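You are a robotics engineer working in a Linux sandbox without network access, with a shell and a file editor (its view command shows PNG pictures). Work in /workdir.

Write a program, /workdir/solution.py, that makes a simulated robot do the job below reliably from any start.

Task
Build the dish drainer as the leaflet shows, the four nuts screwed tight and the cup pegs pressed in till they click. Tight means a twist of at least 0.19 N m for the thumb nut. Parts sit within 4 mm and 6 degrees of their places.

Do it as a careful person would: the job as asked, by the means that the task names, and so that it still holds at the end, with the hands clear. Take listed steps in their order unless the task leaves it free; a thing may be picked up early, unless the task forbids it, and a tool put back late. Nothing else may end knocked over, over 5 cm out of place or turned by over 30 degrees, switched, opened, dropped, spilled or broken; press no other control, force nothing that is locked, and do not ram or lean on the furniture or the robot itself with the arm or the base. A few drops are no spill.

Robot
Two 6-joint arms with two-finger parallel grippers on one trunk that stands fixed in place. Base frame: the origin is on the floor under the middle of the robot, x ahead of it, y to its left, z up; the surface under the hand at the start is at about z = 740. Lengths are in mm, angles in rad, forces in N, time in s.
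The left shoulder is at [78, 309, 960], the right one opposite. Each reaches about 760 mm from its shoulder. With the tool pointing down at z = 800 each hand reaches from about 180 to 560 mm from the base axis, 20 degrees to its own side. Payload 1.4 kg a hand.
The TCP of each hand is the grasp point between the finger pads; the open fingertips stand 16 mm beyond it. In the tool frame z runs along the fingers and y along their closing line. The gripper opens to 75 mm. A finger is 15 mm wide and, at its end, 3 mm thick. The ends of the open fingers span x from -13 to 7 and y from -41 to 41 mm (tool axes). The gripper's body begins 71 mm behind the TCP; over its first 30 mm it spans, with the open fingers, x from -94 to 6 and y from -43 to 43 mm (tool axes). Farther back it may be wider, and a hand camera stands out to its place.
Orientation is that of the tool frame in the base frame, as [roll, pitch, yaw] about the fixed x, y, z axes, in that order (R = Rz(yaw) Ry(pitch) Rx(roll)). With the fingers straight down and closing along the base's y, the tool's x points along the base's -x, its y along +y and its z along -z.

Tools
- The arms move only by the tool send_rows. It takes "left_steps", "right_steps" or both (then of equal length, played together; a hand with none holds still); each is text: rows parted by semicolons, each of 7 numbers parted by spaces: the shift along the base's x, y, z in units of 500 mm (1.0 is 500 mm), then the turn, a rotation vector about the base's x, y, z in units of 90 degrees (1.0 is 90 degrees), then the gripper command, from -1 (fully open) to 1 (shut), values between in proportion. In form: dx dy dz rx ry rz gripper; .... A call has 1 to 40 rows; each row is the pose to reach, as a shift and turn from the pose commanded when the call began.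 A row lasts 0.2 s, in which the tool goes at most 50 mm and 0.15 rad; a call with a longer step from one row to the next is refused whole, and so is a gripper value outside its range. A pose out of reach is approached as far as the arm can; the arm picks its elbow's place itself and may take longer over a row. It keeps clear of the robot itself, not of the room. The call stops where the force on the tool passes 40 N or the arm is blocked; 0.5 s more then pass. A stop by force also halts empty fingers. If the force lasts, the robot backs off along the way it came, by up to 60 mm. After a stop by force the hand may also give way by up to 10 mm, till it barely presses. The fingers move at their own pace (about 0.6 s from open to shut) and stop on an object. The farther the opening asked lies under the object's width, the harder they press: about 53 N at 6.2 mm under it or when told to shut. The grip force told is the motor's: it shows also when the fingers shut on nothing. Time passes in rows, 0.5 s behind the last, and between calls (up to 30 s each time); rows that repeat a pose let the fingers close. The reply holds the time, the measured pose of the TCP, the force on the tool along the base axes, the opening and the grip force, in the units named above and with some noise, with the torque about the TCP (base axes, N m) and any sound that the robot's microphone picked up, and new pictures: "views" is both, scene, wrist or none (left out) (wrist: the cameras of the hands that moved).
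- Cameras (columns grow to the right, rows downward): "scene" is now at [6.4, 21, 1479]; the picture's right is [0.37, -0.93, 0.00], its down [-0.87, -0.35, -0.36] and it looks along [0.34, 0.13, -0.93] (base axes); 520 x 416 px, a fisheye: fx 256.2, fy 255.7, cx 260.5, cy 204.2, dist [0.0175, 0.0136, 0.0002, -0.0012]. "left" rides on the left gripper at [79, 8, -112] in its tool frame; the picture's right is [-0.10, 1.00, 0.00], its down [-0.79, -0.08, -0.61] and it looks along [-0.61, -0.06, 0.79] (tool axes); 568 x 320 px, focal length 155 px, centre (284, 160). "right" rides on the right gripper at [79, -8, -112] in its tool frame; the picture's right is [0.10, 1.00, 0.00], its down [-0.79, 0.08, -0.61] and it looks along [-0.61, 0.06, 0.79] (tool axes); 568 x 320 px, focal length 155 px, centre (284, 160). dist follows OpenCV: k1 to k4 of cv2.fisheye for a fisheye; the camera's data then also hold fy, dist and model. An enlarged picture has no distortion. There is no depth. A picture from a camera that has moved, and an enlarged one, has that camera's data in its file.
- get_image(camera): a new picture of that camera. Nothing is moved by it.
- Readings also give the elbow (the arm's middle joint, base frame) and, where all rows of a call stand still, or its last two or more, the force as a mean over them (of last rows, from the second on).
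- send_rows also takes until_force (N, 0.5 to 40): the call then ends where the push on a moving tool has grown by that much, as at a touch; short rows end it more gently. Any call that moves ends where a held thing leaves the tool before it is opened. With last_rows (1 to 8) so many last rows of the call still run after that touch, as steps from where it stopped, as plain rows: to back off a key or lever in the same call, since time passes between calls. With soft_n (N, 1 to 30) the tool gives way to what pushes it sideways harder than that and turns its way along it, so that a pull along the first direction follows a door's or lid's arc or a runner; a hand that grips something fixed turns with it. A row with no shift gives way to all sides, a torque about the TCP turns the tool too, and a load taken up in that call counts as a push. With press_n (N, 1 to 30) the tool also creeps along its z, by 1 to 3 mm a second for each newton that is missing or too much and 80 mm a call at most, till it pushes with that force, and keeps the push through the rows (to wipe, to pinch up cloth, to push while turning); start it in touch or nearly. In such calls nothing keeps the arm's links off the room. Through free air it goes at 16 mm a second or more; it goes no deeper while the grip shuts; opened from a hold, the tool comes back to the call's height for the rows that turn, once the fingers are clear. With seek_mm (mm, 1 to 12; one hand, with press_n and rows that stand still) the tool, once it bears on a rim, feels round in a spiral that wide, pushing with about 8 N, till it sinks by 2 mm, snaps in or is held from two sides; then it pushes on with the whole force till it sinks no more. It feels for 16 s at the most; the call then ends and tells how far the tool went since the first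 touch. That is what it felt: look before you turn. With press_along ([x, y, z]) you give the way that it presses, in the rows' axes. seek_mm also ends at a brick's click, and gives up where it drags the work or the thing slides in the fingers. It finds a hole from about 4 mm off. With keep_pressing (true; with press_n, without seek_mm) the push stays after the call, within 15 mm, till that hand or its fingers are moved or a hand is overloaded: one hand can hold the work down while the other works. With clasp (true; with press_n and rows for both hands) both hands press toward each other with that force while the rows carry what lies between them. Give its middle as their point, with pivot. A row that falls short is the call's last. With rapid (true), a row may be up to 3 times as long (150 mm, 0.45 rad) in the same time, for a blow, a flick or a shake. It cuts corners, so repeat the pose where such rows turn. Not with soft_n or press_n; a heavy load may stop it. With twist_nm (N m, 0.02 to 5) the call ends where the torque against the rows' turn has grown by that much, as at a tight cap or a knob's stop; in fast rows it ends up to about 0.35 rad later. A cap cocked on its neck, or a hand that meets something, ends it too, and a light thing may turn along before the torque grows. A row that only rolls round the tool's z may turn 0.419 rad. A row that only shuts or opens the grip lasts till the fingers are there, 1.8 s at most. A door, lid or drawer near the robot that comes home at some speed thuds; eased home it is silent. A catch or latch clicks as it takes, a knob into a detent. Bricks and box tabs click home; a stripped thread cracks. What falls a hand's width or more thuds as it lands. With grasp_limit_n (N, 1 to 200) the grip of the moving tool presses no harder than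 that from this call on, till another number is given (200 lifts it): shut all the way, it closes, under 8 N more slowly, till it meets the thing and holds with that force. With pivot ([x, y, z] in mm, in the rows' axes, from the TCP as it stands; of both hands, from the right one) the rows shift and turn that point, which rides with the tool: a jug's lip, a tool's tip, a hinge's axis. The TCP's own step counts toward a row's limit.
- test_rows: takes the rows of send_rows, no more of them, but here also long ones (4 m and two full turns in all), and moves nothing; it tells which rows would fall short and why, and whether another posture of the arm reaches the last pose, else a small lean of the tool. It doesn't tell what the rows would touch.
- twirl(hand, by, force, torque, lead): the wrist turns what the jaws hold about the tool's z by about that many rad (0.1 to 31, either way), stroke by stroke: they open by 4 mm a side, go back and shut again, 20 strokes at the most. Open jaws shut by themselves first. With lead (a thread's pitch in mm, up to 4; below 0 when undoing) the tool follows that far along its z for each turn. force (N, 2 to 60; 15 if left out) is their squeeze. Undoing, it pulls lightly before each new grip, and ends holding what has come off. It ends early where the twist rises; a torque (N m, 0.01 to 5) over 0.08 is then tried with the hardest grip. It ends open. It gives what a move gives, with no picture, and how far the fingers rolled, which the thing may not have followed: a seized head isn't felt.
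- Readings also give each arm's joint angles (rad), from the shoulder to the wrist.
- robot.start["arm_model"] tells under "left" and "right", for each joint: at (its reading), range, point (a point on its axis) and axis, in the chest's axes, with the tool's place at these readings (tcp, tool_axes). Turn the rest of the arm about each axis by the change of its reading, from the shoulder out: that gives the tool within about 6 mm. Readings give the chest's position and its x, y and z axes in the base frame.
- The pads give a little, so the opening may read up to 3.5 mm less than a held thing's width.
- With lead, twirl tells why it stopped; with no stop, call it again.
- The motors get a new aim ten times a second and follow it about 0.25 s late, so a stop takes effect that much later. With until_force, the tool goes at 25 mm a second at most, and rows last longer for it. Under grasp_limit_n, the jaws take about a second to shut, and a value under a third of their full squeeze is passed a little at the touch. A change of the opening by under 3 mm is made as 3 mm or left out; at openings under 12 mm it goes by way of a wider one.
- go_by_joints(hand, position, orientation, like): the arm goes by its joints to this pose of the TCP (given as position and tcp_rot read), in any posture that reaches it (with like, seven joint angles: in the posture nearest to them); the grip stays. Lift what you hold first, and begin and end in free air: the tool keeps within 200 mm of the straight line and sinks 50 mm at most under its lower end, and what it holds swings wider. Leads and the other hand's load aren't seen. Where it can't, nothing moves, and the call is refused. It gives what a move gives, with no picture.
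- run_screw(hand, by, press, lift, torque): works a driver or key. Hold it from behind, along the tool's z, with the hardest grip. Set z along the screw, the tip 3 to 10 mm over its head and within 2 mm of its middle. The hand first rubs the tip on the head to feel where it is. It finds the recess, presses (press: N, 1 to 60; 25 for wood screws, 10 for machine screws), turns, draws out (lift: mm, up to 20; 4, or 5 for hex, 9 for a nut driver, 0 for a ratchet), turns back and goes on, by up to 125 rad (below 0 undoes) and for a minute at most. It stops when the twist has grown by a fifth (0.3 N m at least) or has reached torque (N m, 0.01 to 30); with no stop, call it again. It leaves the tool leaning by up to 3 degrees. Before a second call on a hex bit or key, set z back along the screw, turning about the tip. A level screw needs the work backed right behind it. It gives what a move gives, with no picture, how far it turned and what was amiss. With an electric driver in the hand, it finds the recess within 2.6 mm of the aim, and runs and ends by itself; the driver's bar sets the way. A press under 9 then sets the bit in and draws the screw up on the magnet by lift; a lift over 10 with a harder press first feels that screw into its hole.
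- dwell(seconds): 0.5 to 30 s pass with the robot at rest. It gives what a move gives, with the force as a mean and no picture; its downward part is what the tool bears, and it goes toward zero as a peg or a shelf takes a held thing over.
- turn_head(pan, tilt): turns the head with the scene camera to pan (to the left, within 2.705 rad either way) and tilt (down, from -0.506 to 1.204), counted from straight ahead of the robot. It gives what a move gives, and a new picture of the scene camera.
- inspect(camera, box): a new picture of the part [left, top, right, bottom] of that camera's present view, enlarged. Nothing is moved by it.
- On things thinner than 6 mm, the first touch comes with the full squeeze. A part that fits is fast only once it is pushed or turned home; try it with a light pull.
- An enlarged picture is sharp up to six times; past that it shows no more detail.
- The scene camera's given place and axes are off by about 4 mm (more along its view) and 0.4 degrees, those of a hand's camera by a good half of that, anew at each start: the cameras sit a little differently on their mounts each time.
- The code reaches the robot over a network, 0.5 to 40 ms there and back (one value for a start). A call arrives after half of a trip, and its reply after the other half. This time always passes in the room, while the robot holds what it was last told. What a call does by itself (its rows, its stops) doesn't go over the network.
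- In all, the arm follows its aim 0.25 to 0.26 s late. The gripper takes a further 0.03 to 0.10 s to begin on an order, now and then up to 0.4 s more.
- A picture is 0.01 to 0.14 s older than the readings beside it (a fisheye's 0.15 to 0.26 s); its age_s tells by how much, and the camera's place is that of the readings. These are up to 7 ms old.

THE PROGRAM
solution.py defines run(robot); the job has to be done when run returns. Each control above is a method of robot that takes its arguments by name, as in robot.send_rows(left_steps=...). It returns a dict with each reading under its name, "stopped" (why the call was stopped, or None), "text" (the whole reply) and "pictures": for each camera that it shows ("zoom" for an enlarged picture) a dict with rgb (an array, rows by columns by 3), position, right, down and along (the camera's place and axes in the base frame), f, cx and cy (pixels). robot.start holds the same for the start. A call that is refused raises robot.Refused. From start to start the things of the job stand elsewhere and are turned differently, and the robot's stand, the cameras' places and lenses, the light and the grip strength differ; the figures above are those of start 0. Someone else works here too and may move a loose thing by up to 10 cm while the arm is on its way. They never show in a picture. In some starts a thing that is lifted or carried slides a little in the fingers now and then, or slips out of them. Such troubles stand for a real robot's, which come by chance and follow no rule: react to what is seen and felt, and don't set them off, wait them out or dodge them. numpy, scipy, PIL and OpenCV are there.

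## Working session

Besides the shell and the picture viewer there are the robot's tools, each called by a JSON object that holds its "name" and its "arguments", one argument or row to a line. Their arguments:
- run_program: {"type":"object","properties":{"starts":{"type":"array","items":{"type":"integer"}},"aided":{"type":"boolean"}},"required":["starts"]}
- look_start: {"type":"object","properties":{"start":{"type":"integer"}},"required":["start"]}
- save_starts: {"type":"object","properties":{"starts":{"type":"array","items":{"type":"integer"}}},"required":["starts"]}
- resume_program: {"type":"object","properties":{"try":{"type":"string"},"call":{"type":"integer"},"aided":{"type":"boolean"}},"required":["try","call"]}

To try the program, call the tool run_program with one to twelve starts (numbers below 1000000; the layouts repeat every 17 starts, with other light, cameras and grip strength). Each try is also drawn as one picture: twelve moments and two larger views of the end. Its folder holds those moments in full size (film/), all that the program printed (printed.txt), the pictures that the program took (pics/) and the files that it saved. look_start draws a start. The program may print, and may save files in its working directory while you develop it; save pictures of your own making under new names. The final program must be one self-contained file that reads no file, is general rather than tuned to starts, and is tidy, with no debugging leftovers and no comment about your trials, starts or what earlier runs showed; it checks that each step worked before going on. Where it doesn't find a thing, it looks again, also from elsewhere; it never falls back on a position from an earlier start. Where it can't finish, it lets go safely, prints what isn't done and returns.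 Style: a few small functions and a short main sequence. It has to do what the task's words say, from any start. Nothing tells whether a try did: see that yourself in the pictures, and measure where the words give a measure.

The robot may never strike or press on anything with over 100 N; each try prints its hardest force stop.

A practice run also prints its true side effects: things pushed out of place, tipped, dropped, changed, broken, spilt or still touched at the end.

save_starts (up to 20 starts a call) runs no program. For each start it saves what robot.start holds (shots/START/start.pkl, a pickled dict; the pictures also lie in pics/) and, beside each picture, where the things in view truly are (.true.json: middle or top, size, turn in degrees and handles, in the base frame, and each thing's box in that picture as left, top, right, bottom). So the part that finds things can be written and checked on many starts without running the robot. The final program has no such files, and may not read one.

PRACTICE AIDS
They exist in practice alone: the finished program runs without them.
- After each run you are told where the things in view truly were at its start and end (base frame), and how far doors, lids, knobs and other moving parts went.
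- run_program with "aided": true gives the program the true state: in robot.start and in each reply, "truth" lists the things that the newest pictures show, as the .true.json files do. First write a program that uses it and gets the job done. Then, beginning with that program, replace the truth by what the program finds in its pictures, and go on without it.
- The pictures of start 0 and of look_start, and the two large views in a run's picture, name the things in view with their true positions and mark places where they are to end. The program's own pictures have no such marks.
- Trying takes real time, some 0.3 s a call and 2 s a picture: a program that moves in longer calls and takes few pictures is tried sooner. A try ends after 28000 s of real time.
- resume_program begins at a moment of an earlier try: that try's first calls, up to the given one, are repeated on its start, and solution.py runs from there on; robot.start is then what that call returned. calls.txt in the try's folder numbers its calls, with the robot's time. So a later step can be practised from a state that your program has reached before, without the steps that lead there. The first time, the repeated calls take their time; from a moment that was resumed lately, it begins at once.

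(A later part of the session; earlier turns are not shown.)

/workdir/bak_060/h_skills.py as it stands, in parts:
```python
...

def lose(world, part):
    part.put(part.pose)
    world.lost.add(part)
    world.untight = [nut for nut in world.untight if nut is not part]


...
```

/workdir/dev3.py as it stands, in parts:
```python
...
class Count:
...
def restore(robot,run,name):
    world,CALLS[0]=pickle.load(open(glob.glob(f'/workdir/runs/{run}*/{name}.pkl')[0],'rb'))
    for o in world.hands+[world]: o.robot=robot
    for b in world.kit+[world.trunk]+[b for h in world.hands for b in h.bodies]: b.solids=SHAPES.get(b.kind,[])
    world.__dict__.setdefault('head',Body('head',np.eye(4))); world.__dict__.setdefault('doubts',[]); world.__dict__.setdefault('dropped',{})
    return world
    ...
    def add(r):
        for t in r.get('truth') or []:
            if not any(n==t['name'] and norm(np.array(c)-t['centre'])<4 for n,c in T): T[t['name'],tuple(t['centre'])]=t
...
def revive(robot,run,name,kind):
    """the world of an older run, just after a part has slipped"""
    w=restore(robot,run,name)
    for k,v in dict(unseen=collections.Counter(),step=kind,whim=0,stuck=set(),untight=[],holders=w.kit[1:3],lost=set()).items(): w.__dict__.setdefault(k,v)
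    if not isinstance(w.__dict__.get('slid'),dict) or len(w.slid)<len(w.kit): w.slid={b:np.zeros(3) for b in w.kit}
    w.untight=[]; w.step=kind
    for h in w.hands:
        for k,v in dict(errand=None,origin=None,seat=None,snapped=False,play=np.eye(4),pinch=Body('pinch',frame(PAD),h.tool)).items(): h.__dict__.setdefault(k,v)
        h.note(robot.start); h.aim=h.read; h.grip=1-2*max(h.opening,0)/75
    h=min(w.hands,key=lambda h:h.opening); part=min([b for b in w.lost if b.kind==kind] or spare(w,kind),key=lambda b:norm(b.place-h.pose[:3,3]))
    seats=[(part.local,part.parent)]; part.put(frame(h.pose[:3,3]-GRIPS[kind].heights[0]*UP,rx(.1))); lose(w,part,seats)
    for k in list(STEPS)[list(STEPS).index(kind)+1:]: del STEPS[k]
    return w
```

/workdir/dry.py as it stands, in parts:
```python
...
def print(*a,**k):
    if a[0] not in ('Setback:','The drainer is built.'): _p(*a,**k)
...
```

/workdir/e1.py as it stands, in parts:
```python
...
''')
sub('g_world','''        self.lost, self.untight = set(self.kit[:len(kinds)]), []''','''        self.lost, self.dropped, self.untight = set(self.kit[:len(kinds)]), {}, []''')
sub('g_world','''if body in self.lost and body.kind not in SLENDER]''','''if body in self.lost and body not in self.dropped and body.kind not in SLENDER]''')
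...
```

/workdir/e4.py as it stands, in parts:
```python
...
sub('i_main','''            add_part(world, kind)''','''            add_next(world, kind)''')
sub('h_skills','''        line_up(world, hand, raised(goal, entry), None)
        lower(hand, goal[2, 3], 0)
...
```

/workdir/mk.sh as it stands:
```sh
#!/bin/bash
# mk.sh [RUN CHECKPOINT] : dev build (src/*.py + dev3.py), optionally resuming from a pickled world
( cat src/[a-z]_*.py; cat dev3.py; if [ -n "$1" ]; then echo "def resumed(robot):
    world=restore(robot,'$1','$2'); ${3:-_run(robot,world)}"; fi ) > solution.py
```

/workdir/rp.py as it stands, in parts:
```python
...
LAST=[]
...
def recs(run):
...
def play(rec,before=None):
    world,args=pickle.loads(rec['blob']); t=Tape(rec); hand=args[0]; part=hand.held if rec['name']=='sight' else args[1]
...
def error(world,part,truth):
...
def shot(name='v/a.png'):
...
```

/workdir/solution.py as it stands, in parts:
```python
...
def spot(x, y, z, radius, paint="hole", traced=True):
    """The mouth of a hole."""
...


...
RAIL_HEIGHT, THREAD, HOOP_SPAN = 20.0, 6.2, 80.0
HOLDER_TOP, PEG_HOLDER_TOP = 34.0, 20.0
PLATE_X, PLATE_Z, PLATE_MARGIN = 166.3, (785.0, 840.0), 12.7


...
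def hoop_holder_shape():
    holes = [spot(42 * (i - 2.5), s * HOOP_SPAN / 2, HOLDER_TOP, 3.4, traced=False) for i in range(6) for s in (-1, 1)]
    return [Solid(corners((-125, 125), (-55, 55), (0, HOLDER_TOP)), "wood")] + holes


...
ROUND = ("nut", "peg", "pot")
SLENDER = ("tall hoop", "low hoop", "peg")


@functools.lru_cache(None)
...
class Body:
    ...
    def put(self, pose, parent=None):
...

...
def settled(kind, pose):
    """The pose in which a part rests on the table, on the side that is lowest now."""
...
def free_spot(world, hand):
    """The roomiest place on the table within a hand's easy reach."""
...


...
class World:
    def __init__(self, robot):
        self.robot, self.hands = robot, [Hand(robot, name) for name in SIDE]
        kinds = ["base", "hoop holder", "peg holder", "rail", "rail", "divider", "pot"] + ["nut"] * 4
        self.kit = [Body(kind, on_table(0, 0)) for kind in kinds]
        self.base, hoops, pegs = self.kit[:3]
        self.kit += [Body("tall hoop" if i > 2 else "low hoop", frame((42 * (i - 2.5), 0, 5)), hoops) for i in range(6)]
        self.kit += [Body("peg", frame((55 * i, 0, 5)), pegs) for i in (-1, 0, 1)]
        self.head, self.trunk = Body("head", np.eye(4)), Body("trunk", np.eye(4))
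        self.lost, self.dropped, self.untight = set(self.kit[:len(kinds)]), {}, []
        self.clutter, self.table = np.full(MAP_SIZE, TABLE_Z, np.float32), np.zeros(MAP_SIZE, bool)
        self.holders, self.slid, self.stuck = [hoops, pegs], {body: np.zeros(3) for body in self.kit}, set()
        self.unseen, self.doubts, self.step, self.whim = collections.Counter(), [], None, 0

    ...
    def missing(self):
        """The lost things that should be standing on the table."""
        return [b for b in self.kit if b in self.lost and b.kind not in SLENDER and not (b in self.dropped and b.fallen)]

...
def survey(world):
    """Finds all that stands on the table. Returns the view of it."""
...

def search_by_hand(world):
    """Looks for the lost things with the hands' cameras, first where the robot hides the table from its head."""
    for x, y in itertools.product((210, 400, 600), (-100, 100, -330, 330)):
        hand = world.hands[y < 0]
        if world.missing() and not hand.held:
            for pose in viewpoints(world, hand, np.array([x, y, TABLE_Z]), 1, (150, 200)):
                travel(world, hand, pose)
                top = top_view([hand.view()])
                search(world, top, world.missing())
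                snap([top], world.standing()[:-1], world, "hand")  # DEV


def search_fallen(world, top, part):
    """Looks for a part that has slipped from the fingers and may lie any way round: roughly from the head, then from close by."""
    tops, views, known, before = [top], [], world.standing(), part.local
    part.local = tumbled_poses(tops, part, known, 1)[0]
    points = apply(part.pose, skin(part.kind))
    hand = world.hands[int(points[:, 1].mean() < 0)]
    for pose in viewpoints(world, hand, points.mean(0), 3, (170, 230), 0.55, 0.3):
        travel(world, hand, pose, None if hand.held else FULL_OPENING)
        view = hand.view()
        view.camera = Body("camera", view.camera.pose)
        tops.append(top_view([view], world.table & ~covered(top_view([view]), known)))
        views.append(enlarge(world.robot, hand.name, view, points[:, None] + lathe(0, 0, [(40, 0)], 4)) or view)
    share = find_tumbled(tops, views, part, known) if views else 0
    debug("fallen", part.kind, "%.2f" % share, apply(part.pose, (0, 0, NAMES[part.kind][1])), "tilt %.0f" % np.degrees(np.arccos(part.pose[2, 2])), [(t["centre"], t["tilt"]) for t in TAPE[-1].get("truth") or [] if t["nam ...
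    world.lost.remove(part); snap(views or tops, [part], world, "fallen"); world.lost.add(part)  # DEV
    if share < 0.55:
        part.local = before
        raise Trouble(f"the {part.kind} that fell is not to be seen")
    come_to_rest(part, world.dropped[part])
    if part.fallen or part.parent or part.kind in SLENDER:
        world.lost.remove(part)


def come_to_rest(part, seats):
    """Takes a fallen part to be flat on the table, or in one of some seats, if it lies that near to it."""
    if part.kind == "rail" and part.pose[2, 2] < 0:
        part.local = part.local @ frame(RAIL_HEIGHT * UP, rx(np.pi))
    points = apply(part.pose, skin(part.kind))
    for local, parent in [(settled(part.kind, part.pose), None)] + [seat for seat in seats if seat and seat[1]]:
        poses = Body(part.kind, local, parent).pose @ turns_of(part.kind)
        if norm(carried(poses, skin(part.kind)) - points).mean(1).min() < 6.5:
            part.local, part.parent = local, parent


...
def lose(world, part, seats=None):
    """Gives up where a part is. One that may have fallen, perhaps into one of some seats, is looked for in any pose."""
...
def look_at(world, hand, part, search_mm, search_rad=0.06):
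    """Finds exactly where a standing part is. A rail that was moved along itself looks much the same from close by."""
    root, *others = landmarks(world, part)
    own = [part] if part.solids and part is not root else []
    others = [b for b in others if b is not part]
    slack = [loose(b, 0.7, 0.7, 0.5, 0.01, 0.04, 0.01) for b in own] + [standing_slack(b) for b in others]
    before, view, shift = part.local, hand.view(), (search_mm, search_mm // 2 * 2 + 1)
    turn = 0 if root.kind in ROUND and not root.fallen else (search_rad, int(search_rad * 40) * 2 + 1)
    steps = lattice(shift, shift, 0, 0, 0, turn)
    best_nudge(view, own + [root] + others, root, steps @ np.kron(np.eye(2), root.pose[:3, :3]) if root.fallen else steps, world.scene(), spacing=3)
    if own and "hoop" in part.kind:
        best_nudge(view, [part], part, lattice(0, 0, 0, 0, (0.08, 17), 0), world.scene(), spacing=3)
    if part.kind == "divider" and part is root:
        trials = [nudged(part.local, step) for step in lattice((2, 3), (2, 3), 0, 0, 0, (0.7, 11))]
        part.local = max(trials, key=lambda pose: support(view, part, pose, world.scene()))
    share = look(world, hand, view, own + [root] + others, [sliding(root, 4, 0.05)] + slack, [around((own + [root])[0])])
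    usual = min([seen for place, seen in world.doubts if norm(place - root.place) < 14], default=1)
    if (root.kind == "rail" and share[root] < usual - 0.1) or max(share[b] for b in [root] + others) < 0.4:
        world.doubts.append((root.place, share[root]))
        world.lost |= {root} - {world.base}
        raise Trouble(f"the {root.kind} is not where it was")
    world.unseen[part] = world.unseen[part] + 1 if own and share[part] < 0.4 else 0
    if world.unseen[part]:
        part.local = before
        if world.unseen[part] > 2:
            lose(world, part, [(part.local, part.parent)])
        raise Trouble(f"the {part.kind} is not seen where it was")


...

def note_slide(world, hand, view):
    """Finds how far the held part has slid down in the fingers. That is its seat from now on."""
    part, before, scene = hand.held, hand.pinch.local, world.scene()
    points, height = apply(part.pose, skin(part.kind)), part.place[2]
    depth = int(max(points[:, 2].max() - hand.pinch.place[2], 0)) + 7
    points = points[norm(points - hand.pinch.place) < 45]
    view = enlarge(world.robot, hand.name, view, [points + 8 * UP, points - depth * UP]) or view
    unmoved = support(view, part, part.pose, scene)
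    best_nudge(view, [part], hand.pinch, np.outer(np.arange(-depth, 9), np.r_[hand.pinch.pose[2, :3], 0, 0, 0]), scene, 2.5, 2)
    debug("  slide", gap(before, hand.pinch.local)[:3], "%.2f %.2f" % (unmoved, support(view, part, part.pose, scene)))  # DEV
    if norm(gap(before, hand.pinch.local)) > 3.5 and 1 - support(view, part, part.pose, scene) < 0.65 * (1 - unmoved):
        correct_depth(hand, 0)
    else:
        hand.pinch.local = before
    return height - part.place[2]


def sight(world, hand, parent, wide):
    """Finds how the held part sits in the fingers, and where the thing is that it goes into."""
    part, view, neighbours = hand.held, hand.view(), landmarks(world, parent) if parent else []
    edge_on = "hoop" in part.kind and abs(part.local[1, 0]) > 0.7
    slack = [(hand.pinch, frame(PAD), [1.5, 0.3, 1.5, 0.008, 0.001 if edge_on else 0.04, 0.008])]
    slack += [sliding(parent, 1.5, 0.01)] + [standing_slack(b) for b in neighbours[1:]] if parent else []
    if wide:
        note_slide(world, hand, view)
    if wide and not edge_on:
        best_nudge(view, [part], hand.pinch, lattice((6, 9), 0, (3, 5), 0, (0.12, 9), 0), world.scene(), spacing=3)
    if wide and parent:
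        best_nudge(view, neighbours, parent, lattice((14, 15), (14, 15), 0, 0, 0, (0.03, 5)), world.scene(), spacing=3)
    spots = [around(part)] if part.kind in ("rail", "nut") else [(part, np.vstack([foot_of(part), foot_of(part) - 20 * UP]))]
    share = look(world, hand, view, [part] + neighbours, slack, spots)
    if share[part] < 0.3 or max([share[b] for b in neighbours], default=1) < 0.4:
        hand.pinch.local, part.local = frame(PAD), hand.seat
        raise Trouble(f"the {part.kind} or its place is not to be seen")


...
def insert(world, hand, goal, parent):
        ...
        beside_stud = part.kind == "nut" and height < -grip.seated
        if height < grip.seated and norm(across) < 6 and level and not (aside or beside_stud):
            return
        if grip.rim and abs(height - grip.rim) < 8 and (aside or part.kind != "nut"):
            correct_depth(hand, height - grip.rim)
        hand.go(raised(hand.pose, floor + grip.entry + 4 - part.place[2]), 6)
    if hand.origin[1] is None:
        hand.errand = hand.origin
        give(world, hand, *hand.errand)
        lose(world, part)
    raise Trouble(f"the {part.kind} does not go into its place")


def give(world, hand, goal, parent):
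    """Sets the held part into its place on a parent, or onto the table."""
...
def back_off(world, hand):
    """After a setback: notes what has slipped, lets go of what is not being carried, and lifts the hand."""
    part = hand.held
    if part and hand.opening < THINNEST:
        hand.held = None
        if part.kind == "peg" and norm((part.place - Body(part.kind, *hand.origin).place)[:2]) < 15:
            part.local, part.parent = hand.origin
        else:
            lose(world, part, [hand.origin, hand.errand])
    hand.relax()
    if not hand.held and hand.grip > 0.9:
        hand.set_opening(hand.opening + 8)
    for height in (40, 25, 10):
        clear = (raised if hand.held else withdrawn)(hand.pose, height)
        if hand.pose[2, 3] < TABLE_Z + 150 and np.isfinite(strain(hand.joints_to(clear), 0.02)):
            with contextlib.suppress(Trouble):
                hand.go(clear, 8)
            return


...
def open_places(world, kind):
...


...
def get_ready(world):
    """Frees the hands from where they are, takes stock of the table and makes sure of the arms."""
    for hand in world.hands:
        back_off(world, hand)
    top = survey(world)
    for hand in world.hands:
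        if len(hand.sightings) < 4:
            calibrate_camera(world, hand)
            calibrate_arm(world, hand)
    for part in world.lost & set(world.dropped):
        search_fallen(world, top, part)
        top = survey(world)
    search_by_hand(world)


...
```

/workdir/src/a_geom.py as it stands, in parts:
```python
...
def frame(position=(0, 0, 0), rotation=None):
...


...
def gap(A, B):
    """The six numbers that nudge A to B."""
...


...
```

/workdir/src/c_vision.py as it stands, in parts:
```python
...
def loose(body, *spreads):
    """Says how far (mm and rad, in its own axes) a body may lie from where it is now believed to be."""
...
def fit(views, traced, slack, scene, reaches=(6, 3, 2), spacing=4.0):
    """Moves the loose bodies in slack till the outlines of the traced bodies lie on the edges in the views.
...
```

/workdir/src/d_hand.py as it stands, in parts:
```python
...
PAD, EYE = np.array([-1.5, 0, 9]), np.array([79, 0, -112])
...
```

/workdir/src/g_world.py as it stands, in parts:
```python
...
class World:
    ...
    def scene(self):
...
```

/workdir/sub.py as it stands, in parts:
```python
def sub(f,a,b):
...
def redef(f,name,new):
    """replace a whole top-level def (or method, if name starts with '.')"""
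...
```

```bash
cd /workdir; cat > t59.py <<'EOF'
exec(open('lib.py').read()); exec(open('rp.py').read())
R=[r for r in recs('063_start36') if r['name']=='sight']; firsts=[R[0]]+[b for a,b in zip(R,R[1:]) if b['call']-a['call']>40]
ims=[]
for r in firsts:
    def nominal(w,h,p): h.pinch.local=frame(PAD); p.local=h.seat; print('seat',gap(np.eye(4),h.seat)*K)
    w,h,p,err,T=play(r,nominal); print(r['call'],err,'rel',error(w,p,T),'pinch',gap(frame(PAD),h.pinch.local)*K)
    V=LAST[0]; sh,_=fit(V,[p],[loose(h.pinch,3,3,3,.06,.06,.06)],w.scene(),(8,6,4,3,2)); print('  free',sh[p],error(w,p,T),gap(frame(PAD),h.pinch.local)*K)
    ims.append(shot(None))
cv2.imwrite('v/a.png',np.vstack(ims)[...,::-1])
EOF
python t59.py
```

```text
seat [   -0.   -114.5     3.  -1209.2  1209.2  1209.2]
1376 None rel [ 0.89 -0.81  0.41] pinch [-1.41 -0.   -0.4   1.52 16.43 -4.42]
  free 0.45774647887323944 [0.86 0.06 0.12] [-2.97 -0.34 -0.86 -8.21 32.25  7.51]
seat [   -0.   -114.5     0.  -1209.2  1209.2  1209.2]
1623 None rel [ 2.47  0.39 -0.45] pinch [-0.63 -0.04 -0.11 -0.05 16.5  -0.27]
  free 0.5125 [ 1.95  1.07 -0.7 ] [ -1.42  -0.29  -0.26 -12.53  18.36   1.82]
seat [   -0.   -114.5     1.5 -1209.2  1209.2  1209.2]
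1881 None rel [ 1.08  1.13 -0.21] pinch [-0.66 -0.01 -0.03  0.2  15.59 -2.32]
  free 0.5448275862068965 [-0.27  2.68 -0.36] [ -2.71  -0.19   0.26 -19.78   2.15   7.55]
```

View /workdir/v/a.png

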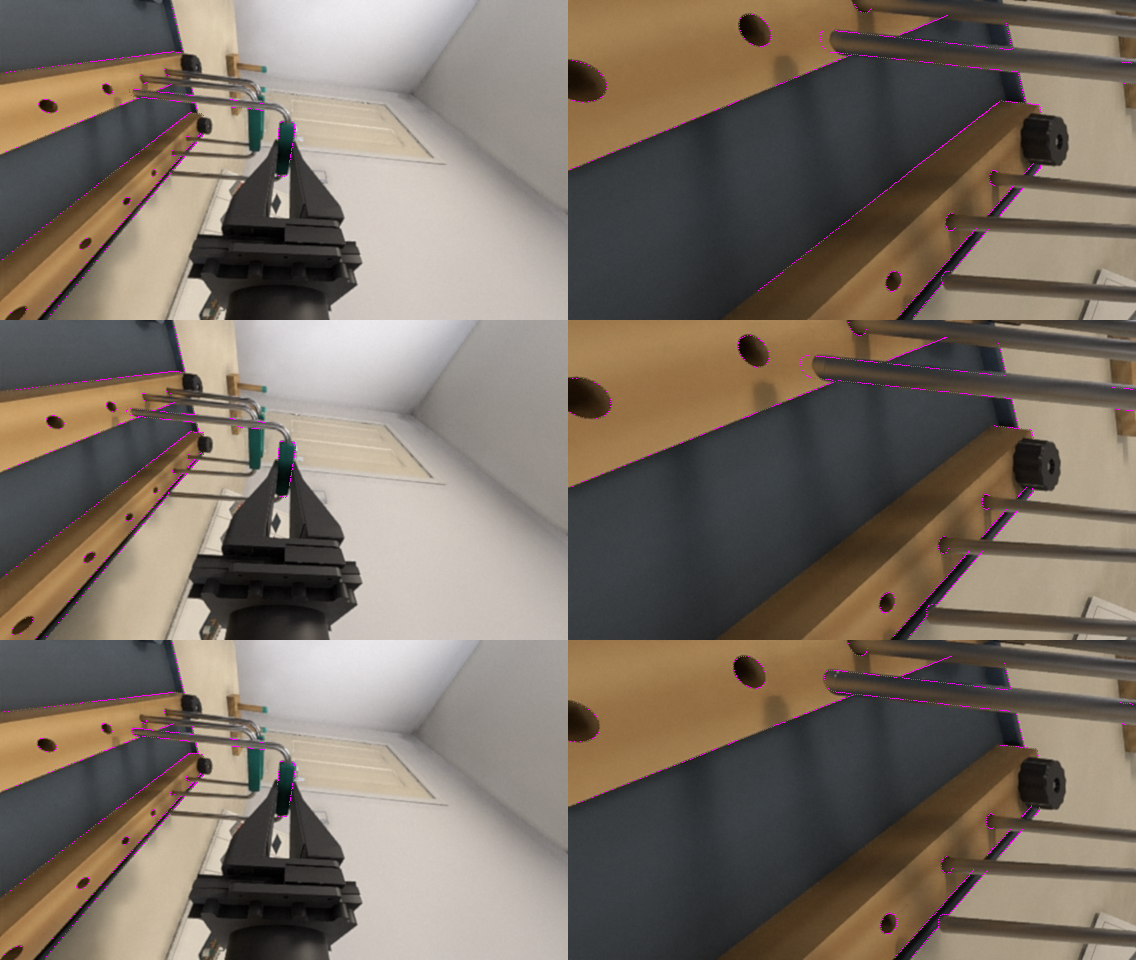

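```bash
cd /workdir; cat > e5.py <<'EOF'
exec(open('sub.py').read())
sub('b_shapes','''SLENDER = ("tall hoop", "low hoop", "peg")
''','''SLENDER = ("tall hoop", "low hoop", "peg")
TUMBLING = ("rail", "tall hoop", "low hoop", "pot")
''')
sub('b_shapes','''HOLDER_TOP, PEG_HOLDER_TOP = 34.0, 20.0
''','''HOLDER_TOP, PEG_HOLDER_TOP = 34.0, 20.0
HOLDER_SEATS = [(42 * (i - 2.5), 0, 5) for i in range(6)]
''')
sub('b_shapes','''spot(42 * (i - 2.5), s * HOOP_SPAN / 2, HOLDER_TOP, 3.4, traced=False) for i in range(6) for s''','''spot(x, s * HOOP_SPAN / 2, HOLDER_TOP, 3.4, traced=False) for x, _, _ in HOLDER_SEATS for s''')
sub('g_world','''frame((42 * (i - 2.5), 0, 5)), hoops) for i in range(6)]''','''frame(seat), hoops) for i, seat in enumerate(HOLDER_SEATS)]''')
sub('g_world','''self.lost, self.dropped, self.untight = set(self.kit[:len(kinds)]), {}, []''','''self.lost, self.untight = set(self.kit[:len(kinds)]), []''')
sub('g_world','''not (b in self.dropped and b.fallen)]''','''not (b.kind in TUMBLING and b.fallen)]''')
sub('g_world','''def search_fallen(world, top, part):
    """Looks for a part that has slipped from the fingers and may lie any way round: roughly from the head, then from close by."""''','''def search_fallen(world, top, part, places):
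    """Looks for a part that may lie any way round, or in one of some places on the base: roughly from the head, then from close by.
    One that stands on the table is left to the next survey."""''')
sub('g_world','''    come_to_rest(part, world.dropped[part])
    if part.fallen or part.parent or part.kind in SLENDER:''','''    come_to_rest(part, [(place, world.base) for place in places] + [(seat, world.holders[0]) for seat in HOLDER_SEATS])
    if part.fallen or part.parent:''')
sub('g_world','''[(settled(part.kind, part.pose), None)] + [seat for seat in seats if seat and seat[1]]:''','''[(settled(part.kind, part.pose), None)] + [(frame(place), parent) for place, parent in seats]:''')
redef('h_skills','lose','''def lose(world, part):
    part.put(part.pose)
    world.lost.add(part)
    world.untight = [nut for nut in world.untight if nut is not part]''')
sub('h_skills','lose(world, part, [(part.local, part.parent)])','lose(world, part)')
sub('h_skills','lose(world, part, [hand.origin, hand.errand])','lose(world, part)')
sub('h_skills','''def note_slide(world, hand, view):
    """Finds how far the held part has slid down in the fingers. That is its seat from now on."""
''','''def crosswise(part):
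    """Whether a held part has one finger on top and one underneath."""
    return abs(part.local[1, 2]) > 0.7


def note_slide(world, hand, view):
    """Finds how far the held part has slid down in the fingers. That is its seat from now on."""
    if crosswise(hand.held):
        return 0
''')
sub('h_skills','abs(part.local[1, 0]) > 0.7','not crosswise(part)')
sub('h_skills','''    if share[part] < 0.3 or max(''','''    world.unseen[part] = world.unseen[part] + 1 if share[part] < 0.3 else 0
    if world.unseen[part] or max(''')
sub('i_main','''            give(world, hand, *hand.errand)''','''            give(world, hand, *(hand.errand if world.unseen[hand.held] < 3 else (free_spot(world, hand), None)))''')
sub('i_main','''    for part in world.lost & set(world.dropped):
        search_fallen(world, top, part)
        top = survey(world)
    search_by_hand(world)
''','''    search_by_hand(world)
    for part in [part for part in world.kit if part in world.lost and part.kind in TUMBLING]:
        search_fallen(world, top, part, open_places(world, part.kind))
        top = survey(world)
''')
s=open('dev3.py').read()
s=s.replace("seats=[(part.local,part.parent)]; ","").replace("lose(w,part,seats)","lose(w,part)").replace("; world.__dict__.setdefault('dropped',{})","")
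open('dev3.py','w').write(s)
EOF
python e5.py; grep -n dropped src/*.py; ./mk.sh; echo "def resumed(robot): _run(robot,revive(robot,'041_start3','tall_hoop1','tall hoop'))" >> solution.py;  python -c "import ast;ast.parse(open('solution.py').read())"
```

```text
(no output)
```

{"name": "resume_program", "arguments": {
  "try": "041_start3",
  "call": 1273,
  "aided": true
}}

```text
start 3: the program ran to its end; ended at 3289 s after 479 calls; force stops 0; side effects: none; picture: runs/064_start3/film.png
truly, at the start (base frame, mm): drainer base middle [547.0, -23.0, 761.0], turned 174.0 degrees; drainer rail middle [496.0, 196.0, 750.0], turned -3.0 degrees; drainer rail middle [453.0, 273.0, 750.0], turned 0.0 degrees; tall hoop middle [661.0, -277.0, 806.0], turned -6.0 degrees; tall hoop middle [619.0, -273.0, 806.0], turned -6.0 degrees; tall hoop middle [578.0, -268.0, 806.0], turned -6.0 degrees; low hoop middle [536.0, -264.0, 788.0], turned -6.0 degrees; low hoop middle [494.0, -260.0, 788.0], turned -6.0 degrees; low hoop middle [452.0, -256.0, 788.0], turned -6.0 degrees; cutlery pot middle [495.0, -388.0, 780.0], turned -101.0 degrees; pot divider middle [356.0, -291.0, 790.0], turned 177.0 degrees; thumb nut middle [335.0, -54.0, 747.0], turned -177.0 degrees; thumb nut middle [374.0, 144.0, 747.0], turned 166.0 degrees; thumb nut middle [317.0, 204.0, 747.0], turned -15.0 degrees; thumb nut middle [344.0, -157.0, 747.0], turned -153.0 degrees; cup peg middle [456.0, 337.0, 795.0], turned -81.0 degrees
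truly, at the end (base frame, mm): drainer base middle [435.0, 0.0, 761.0], turned 172.0 degrees; drainer rail middle [424.0, -77.0, 759.0], turned -9.0 degrees; drainer rail middle [435.0, 3.0, 759.0], turned -8.0 degrees; tall hoop middle [605.0, -223.0, 780.0], turned -5.0 degrees; tall hoop middle [482.0, -45.0, 810.0], turned -8.0 degrees; tall hoop middle [514.0, -50.0, 810.0], turned -8.0 degrees; low hoop middle [531.0, -210.0, 788.0], turned -7.0 degrees; low hoop middle [489.0, -205.0, 788.0], turned -7.0 degrees; low hoop middle [448.0, -200.0, 788.0], turned -7.0 degrees; cutlery pot middle [495.0, -388.0, 780.0], turned -101.0 degrees; pot divider middle [337.0, -289.0, 790.0], turned 177.0 degrees; thumb nut middle [559.0, -16.0, 776.0], turned 127.0 degrees; thumb nut middle [547.0, -95.0, 776.0], turned 86.0 degrees; thumb nut middle [300.0, -58.0, 776.0], turned 173.0 degrees; thumb nut middle [311.0, 21.0, 776.0], turned 140.0 degrees; cup peg middle [456.0, 337.0, 795.0], turned -81.0 degrees
Setback: no hand can bring a tall hoop to its place
Setback: no hand can bring a tall hoop to its place
Setback: the tall hoop is not where it was
Setback: the tall hoop is not where it was
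Setback: no hand can bring a tall hoop to its place
Setback: the tall hoop is not where it was
Setback: no hand can bring a tall hoop to its place
Setback: no hand can bring a tall hoop to its place
Setback: the tall hoop that fell is not to be seen
Setback: the tall hoop that fell is not to be seen
Not done: tall hoop not built in, hoop holder not put back
real time 524
```

```bash
cd /workdir; d=$(ls -d runs/* | tail -1); grep -E "lifted|seated|SETBACK|fallen|^plan|relay|^shift|STOPP|lean|Error" $d/debug.txt | sed "s/\['<lambda>.*\] / /" | cut -c1-130 | head -40
```

```text
fallen tall hoop 0.86 [ 592.6 -286.3  774.7] tilt 84 [([598.0, -279.0, 780.0], 88), ([482.0, -45.0, 810.0], 2), ([514.0, -50.0, 81
shift [0. 0. 0.] base inf
plan tall hoop inf None [ 653.2 -289.3  767.8] [-17.   38.    8.8]
SETBACK no hand can bring a tall hoop to its place  1394
fallen tall hoop 0.86 [ 592.1 -285.7  775.8] tilt 85 [([598.0, -279.0, 780.0], 88), ([482.0, -45.0, 810.0], 2), ([514.0, -50.0, 81
shift [0. 0. 0.] base inf
plan tall hoop inf None [ 652.8 -288.4  770. ] [-17.   38.    8.8]
SETBACK no hand can bring a tall hoop to its place  1430
fallen tall hoop 0.95 [ 592.5 -287.   778.9] tilt 88 [([598.0, -279.0, 780.0], 88), ([482.0, -45.0, 810.0], 2), ([514.0, -50.0, 81
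shift [0. 0. 0.] base inf
plan tall hoop inf None [ 653.3 -290.9  776.5] [-17.   38.    8.8]
relay 6.484626030504295
shift [-33.2   2.6   0. ] hoop holder 0.49152643126759554
plan tall hoop 5.0 right [ 653.3 -290.9  776.5] [-17.   38.    8.8]
SETBACK the tall hoop is not where it was  1495
fallen tall hoop 0.75 [ 564.1 -284.7  773. ] tilt 80 [([570.0, -278.0, 780.0], 88), ([482.0, -45.0, 810.0], 2), ([514.0, -50.0, 81
shift [0. 0. 0.] base inf
plan tall hoop inf None [ 624.2 -288.2  762.9] [-17.   38.    8.8]
relay 6.654604028012575
shift [-33.1   3.    0. ] hoop holder 0.29699173184970107
plan tall hoop 4.8 right [ 624.2 -288.2  762.9] [-17.   38.    8.8]
SETBACK the tall hoop is not where it was  1567
fallen tall hoop 0.99 [ 536.9 -281.1  772.8] tilt 82 [([542.0, -274.0, 780.0], 88), ([482.0, -45.0, 810.0], 2), ([514.0, -50.0, 81
shift [0. 0. 0.] base inf
plan tall hoop inf None [ 597.2 -284.3  764.1] [-17.   38.    8.8]
SETBACK no hand can bring a tall hoop to its place  1607
fallen tall hoop 0.91 [ 537.7 -281.6  777.9] tilt 88 [([542.0, -274.0, 780.0], 88), ([482.0, -45.0, 810.0], 2), ([514.0, -50.0, 81
shift [0. 0. 0.] base inf
plan tall hoop inf None [ 598.6 -284.2  776.1] [-17.   38.    8.8]
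relay 8.02581557169038
shift [71.1 60.8 -0. ] hoop holder 0.5929148319788013
plan tall hoop 5.3 right [ 598.6 -284.2  776.1] [-17.   38.    8.8]
SETBACK the tall hoop is not where it was  1676
fallen tall hoop 0.88 [ 599.7 -231.4  765.5] tilt 75 [([605.0, -223.0, 780.0], 88), ([482.0, -45.0, 810.0], 2), ([514.0, -50.0, 81
shift [0. 0. 0.] base inf
plan tall hoop inf None [ 658.3 -237.6  749.7] [-17.   38.    8.8]
SETBACK no hand can bring a tall hoop to its place  1717
fallen tall hoop 0.98 [ 598.1 -230.9  768.4] tilt 77 [([605.0, -223.0, 780.0], 88), ([482.0, -45.0, 810.0], 2), ([514.0, -50.0, 81
shift [0. 0. 0.] base inf
plan tall hoop inf None [ 657.1 -236.9  754.2] [-17.   38.    8.8]
```

```bash
cd /workdir; wc -l src/*.py; cat mk.sh; cat dryall.sh; (bash dryall.sh > dryall.out 2>&1 &) ; cat src/i_main.py
```

```text
   164 src/a_geom.py
   171 src/b_shapes.py
   251 src/c_vision.py
   178 src/d_hand.py
   242 src/e_survey.py
   307 src/f_plan.py
   207 src/g_world.py
   461 src/h_skills.py
   161 src/i_main.py
  2142 total
#!/bin/bash
# mk.sh [RUN CHECKPOINT] : dev build (src/*.py + dev3.py), optionally resuming from a pickled world
( cat src/[a-z]_*.py; cat dev3.py; if [ -n "$1" ]; then echo "def resumed(robot):
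    world=restore(robot,'$1','$2'); ${3:-_run(robot,world)}"; fi ) > solution.py
export OMP_NUM_THREADS=1; (python dry.py 0 1 2 3 4 5 6 7 8 > /tmp/o1 & python dry.py 9 10 11 12 13 14 15 16 >/tmp/o2; wait; cat /tmp/o1 /tmp/o2)
# ---------------------------------------------------------------- the leaflet's steps

STEPS = {"rail": [(0, y, FLOOR) for y in RAIL_Y],
         "nut": [(x, y, FLOOR + RAIL_HEIGHT + THREAD) for x in (-STUD_X, STUD_X) for y in RAIL_Y],
         "tall hoop": [(x, np.mean(RAIL_Y), FLOOR) for x in HOOP_X[:3]],
         "low hoop": [(x, np.mean(RAIL_Y), FLOOR) for x in HOOP_X[3:]],
         "peg": [(x, y, FLOOR) for x, y in SOCKETS],
         "pot": [(*RING, FLOOR)],
         "divider": [(*RING, FLOOR + 4)]}


def spare(world, kind):
    return [b for b in world.standing() if b.kind == kind and b.parent is not world.base]


def open_places(world, kind):
    built = [b.local[:3, 3] for b in world.kit if b.kind == kind and b.parent is world.base]
    return [place for place in STEPS[kind] if all(norm(place - other) > 12 for other in built)]


def jobs_left(world, now):
    jobs = []
    for kind in STEPS:
        sides = {"left" if b.place[1] > 0 else "right" for b in spare(world, kind)}
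        hands = list(SIDE) if kind == "nut" or not sides else sides
        jobs += [(hands, place, 1 if kind == now else 0.5) for place in open_places(world, kind)]
    return jobs


def choose_places(world, kind, parts):
    """The places to fill next: the farthest from the parts first, so that nothing is in the way later."""
    places, side = open_places(world, kind), shoulder("left" if parts[0].place[1] > 0 else "right")
    return places if kind == "nut" or parts[0].fallen else [max(places, key=lambda place: norm(apply(world.base.pose, place) - side))]


def easiest(world, parts):
    """The easiest transfer of one of some like parts into the drainer, and its place there."""
    places = [frame(place) for place in choose_places(world, parts[0].kind, parts)]
    options = [(plan_transfer(room, world.hands, part, world.base.pose @ goal), goal)
               for part in parts for room in [Room(world, [part])] for goal in places]
    return min(options, key=lambda option: option[0].cost)


def add_part(world, parts):
    """Builds in the easiest of some like parts. If even that is awkward, hands it on by way of the table or makes room for it.
    Tells whether there was anything that it could do."""
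    plan, goal = easiest(world, parts)
    debug("plan", parts[0].kind, "%.1f" % plan.cost, plan.hand and plan.hand.name, plan.part.place, goal[:3, 3])  # DEV
    if plan.cost > 3 and not plan.part.parent:
        cost, first, spot = plan_rest(world, plan.part, world.base.pose @ goal)
        if cost < plan.cost:
            debug("relay", cost, spot[:3, 3])  # DEV
            carry(world, first, spot, None)
            return True
    if plan.cost > 3:
        cost, thing, shift = plan_room(world, plan.part, lambda: easiest(world, [plan.part])[0].cost)
        if cost + 1.2 < plan.cost:
            debug("relay", cost)  # DEV
            slide_aside(world, thing, shift)
            return True
    if plan.hand:
        carry(world, plan, goal, world.base)
    return bool(plan.hand)


def add_next(world, kind):
    """Goes on with a part of a kind: a fallen one first, unless the others are in its way."""
    fallen, standing = [[part for part in spare(world, kind) if part.fallen == down] for down in (True, False)]
    if not any(add_part(world, parts) for parts in (fallen, standing) if parts):
        world.lost |= set(fallen)
        raise Trouble(f"no hand can bring a {kind} to its place" if fallen or standing else f"no {kind} is to be found")


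def do_step(world, kind):
    """Builds in all parts of one kind; each nut or peg is made fast before the next is fetched."""
    if world.step != kind:
        return_holders(world)
        world.step = kind
    world.stuck.clear()
    while not slide_aside(world, world.base, plan_shift(world, jobs_left(world, kind))):
        continue
    for _ in range(20):
        checkpoint(world, f"{kind}{len(open_places(world, kind))}{'s' * len(world.untight)}")  # DEV
        if world.untight:
            {"nut": screw, "peg": press}[kind](world, world.untight[0])
            world.untight.pop(0)
        elif open_places(world, kind):
            add_next(world, kind)
        else:
            return
        world.whim = 0
    raise Trouble(f"the {kind}s get no nearer to their places")


def build(world):
    """Goes through the leaflet's steps from wherever the work stands."""
    for hand in world.hands:
        if hand.held:
            give(world, hand, *(hand.errand if world.unseen[hand.held] < 3 else (free_spot(world, hand), None)))
    for kind in STEPS:
        if open_places(world, kind) or any(part.kind == kind for part in world.untight):
            checkpoint(world, kind)  # DEV
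            do_step(world, kind)
    checkpoint(world, "end")  # DEV
    hoops = [b for b in world.standing() if b.kind == "tall hoop"]
    for _ in range(3):
        if not [hoop for hoop in sorted(hoops, key=lambda b: -b.local[0, 3]) if straighten(world, hoop)]:
            break


def get_ready(world):
    """Frees the hands from where they are, takes stock of the table and makes sure of the arms."""
    for hand in world.hands:
        back_off(world, hand)
    top = survey(world)
    for hand in world.hands:
        if len(hand.sightings) < 4:
            calibrate_camera(world, hand)
            calibrate_arm(world, hand)
    search_by_hand(world)
    for part in [part for part in world.kit if part in world.lost and part.kind in TUMBLING]:
        search_fallen(world, top, part, open_places(world, part.kind))
        top = survey(world)


def attempt(*steps):
    """Runs some steps till one fails. Tells whether all worked."""
    try:
        for step in steps:
            step()
        return True
    except Trouble as trouble:
        print("Setback:", trouble)
        debug("SETBACK", trouble, [f.name for f in traceback.extract_tb(trouble.__traceback__)][1:], CALLS[0])  # DEV
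        return False


def leave_off(world, hand):
    """Sets down what a hand still holds, where it came from or else on the table, and takes the hand away."""
    attempt(lambda: back_off(world, hand))
    if hand.held:
        attempt(lambda: give(world, hand, *hand.origin))
    if hand.held:
        attempt(lambda: back_off(world, hand), lambda: give(world, hand, free_spot(world, hand), None))
    attempt(lambda: back_off(world, hand), lambda: park(world, hand))


def left_to_do(world):
    return ([f"{kind} not built in" for kind in STEPS for _ in open_places(world, kind)]
            + [f"{part.kind} not fast" for part in world.untight]
            + [f"{holder.kind} not put back" for holder in world.holders if norm(world.slid[holder]) > 50])


def run(robot, world=None):
    world, setbacks = world or World(robot), collections.Counter()
    while max(setbacks.values(), default=0) < 7 and not attempt(lambda: get_ready(world), lambda: build(world)):
        setbacks[len(left_to_do(world))] += 1
        world.whim = setbacks[len(left_to_do(world))] - 1
    for hand in world.hands:
        leave_off(world, hand)
    print("Not done: " + ", ".join(left_to_do(world)) if left_to_do(world) else "The drainer is built.")
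```

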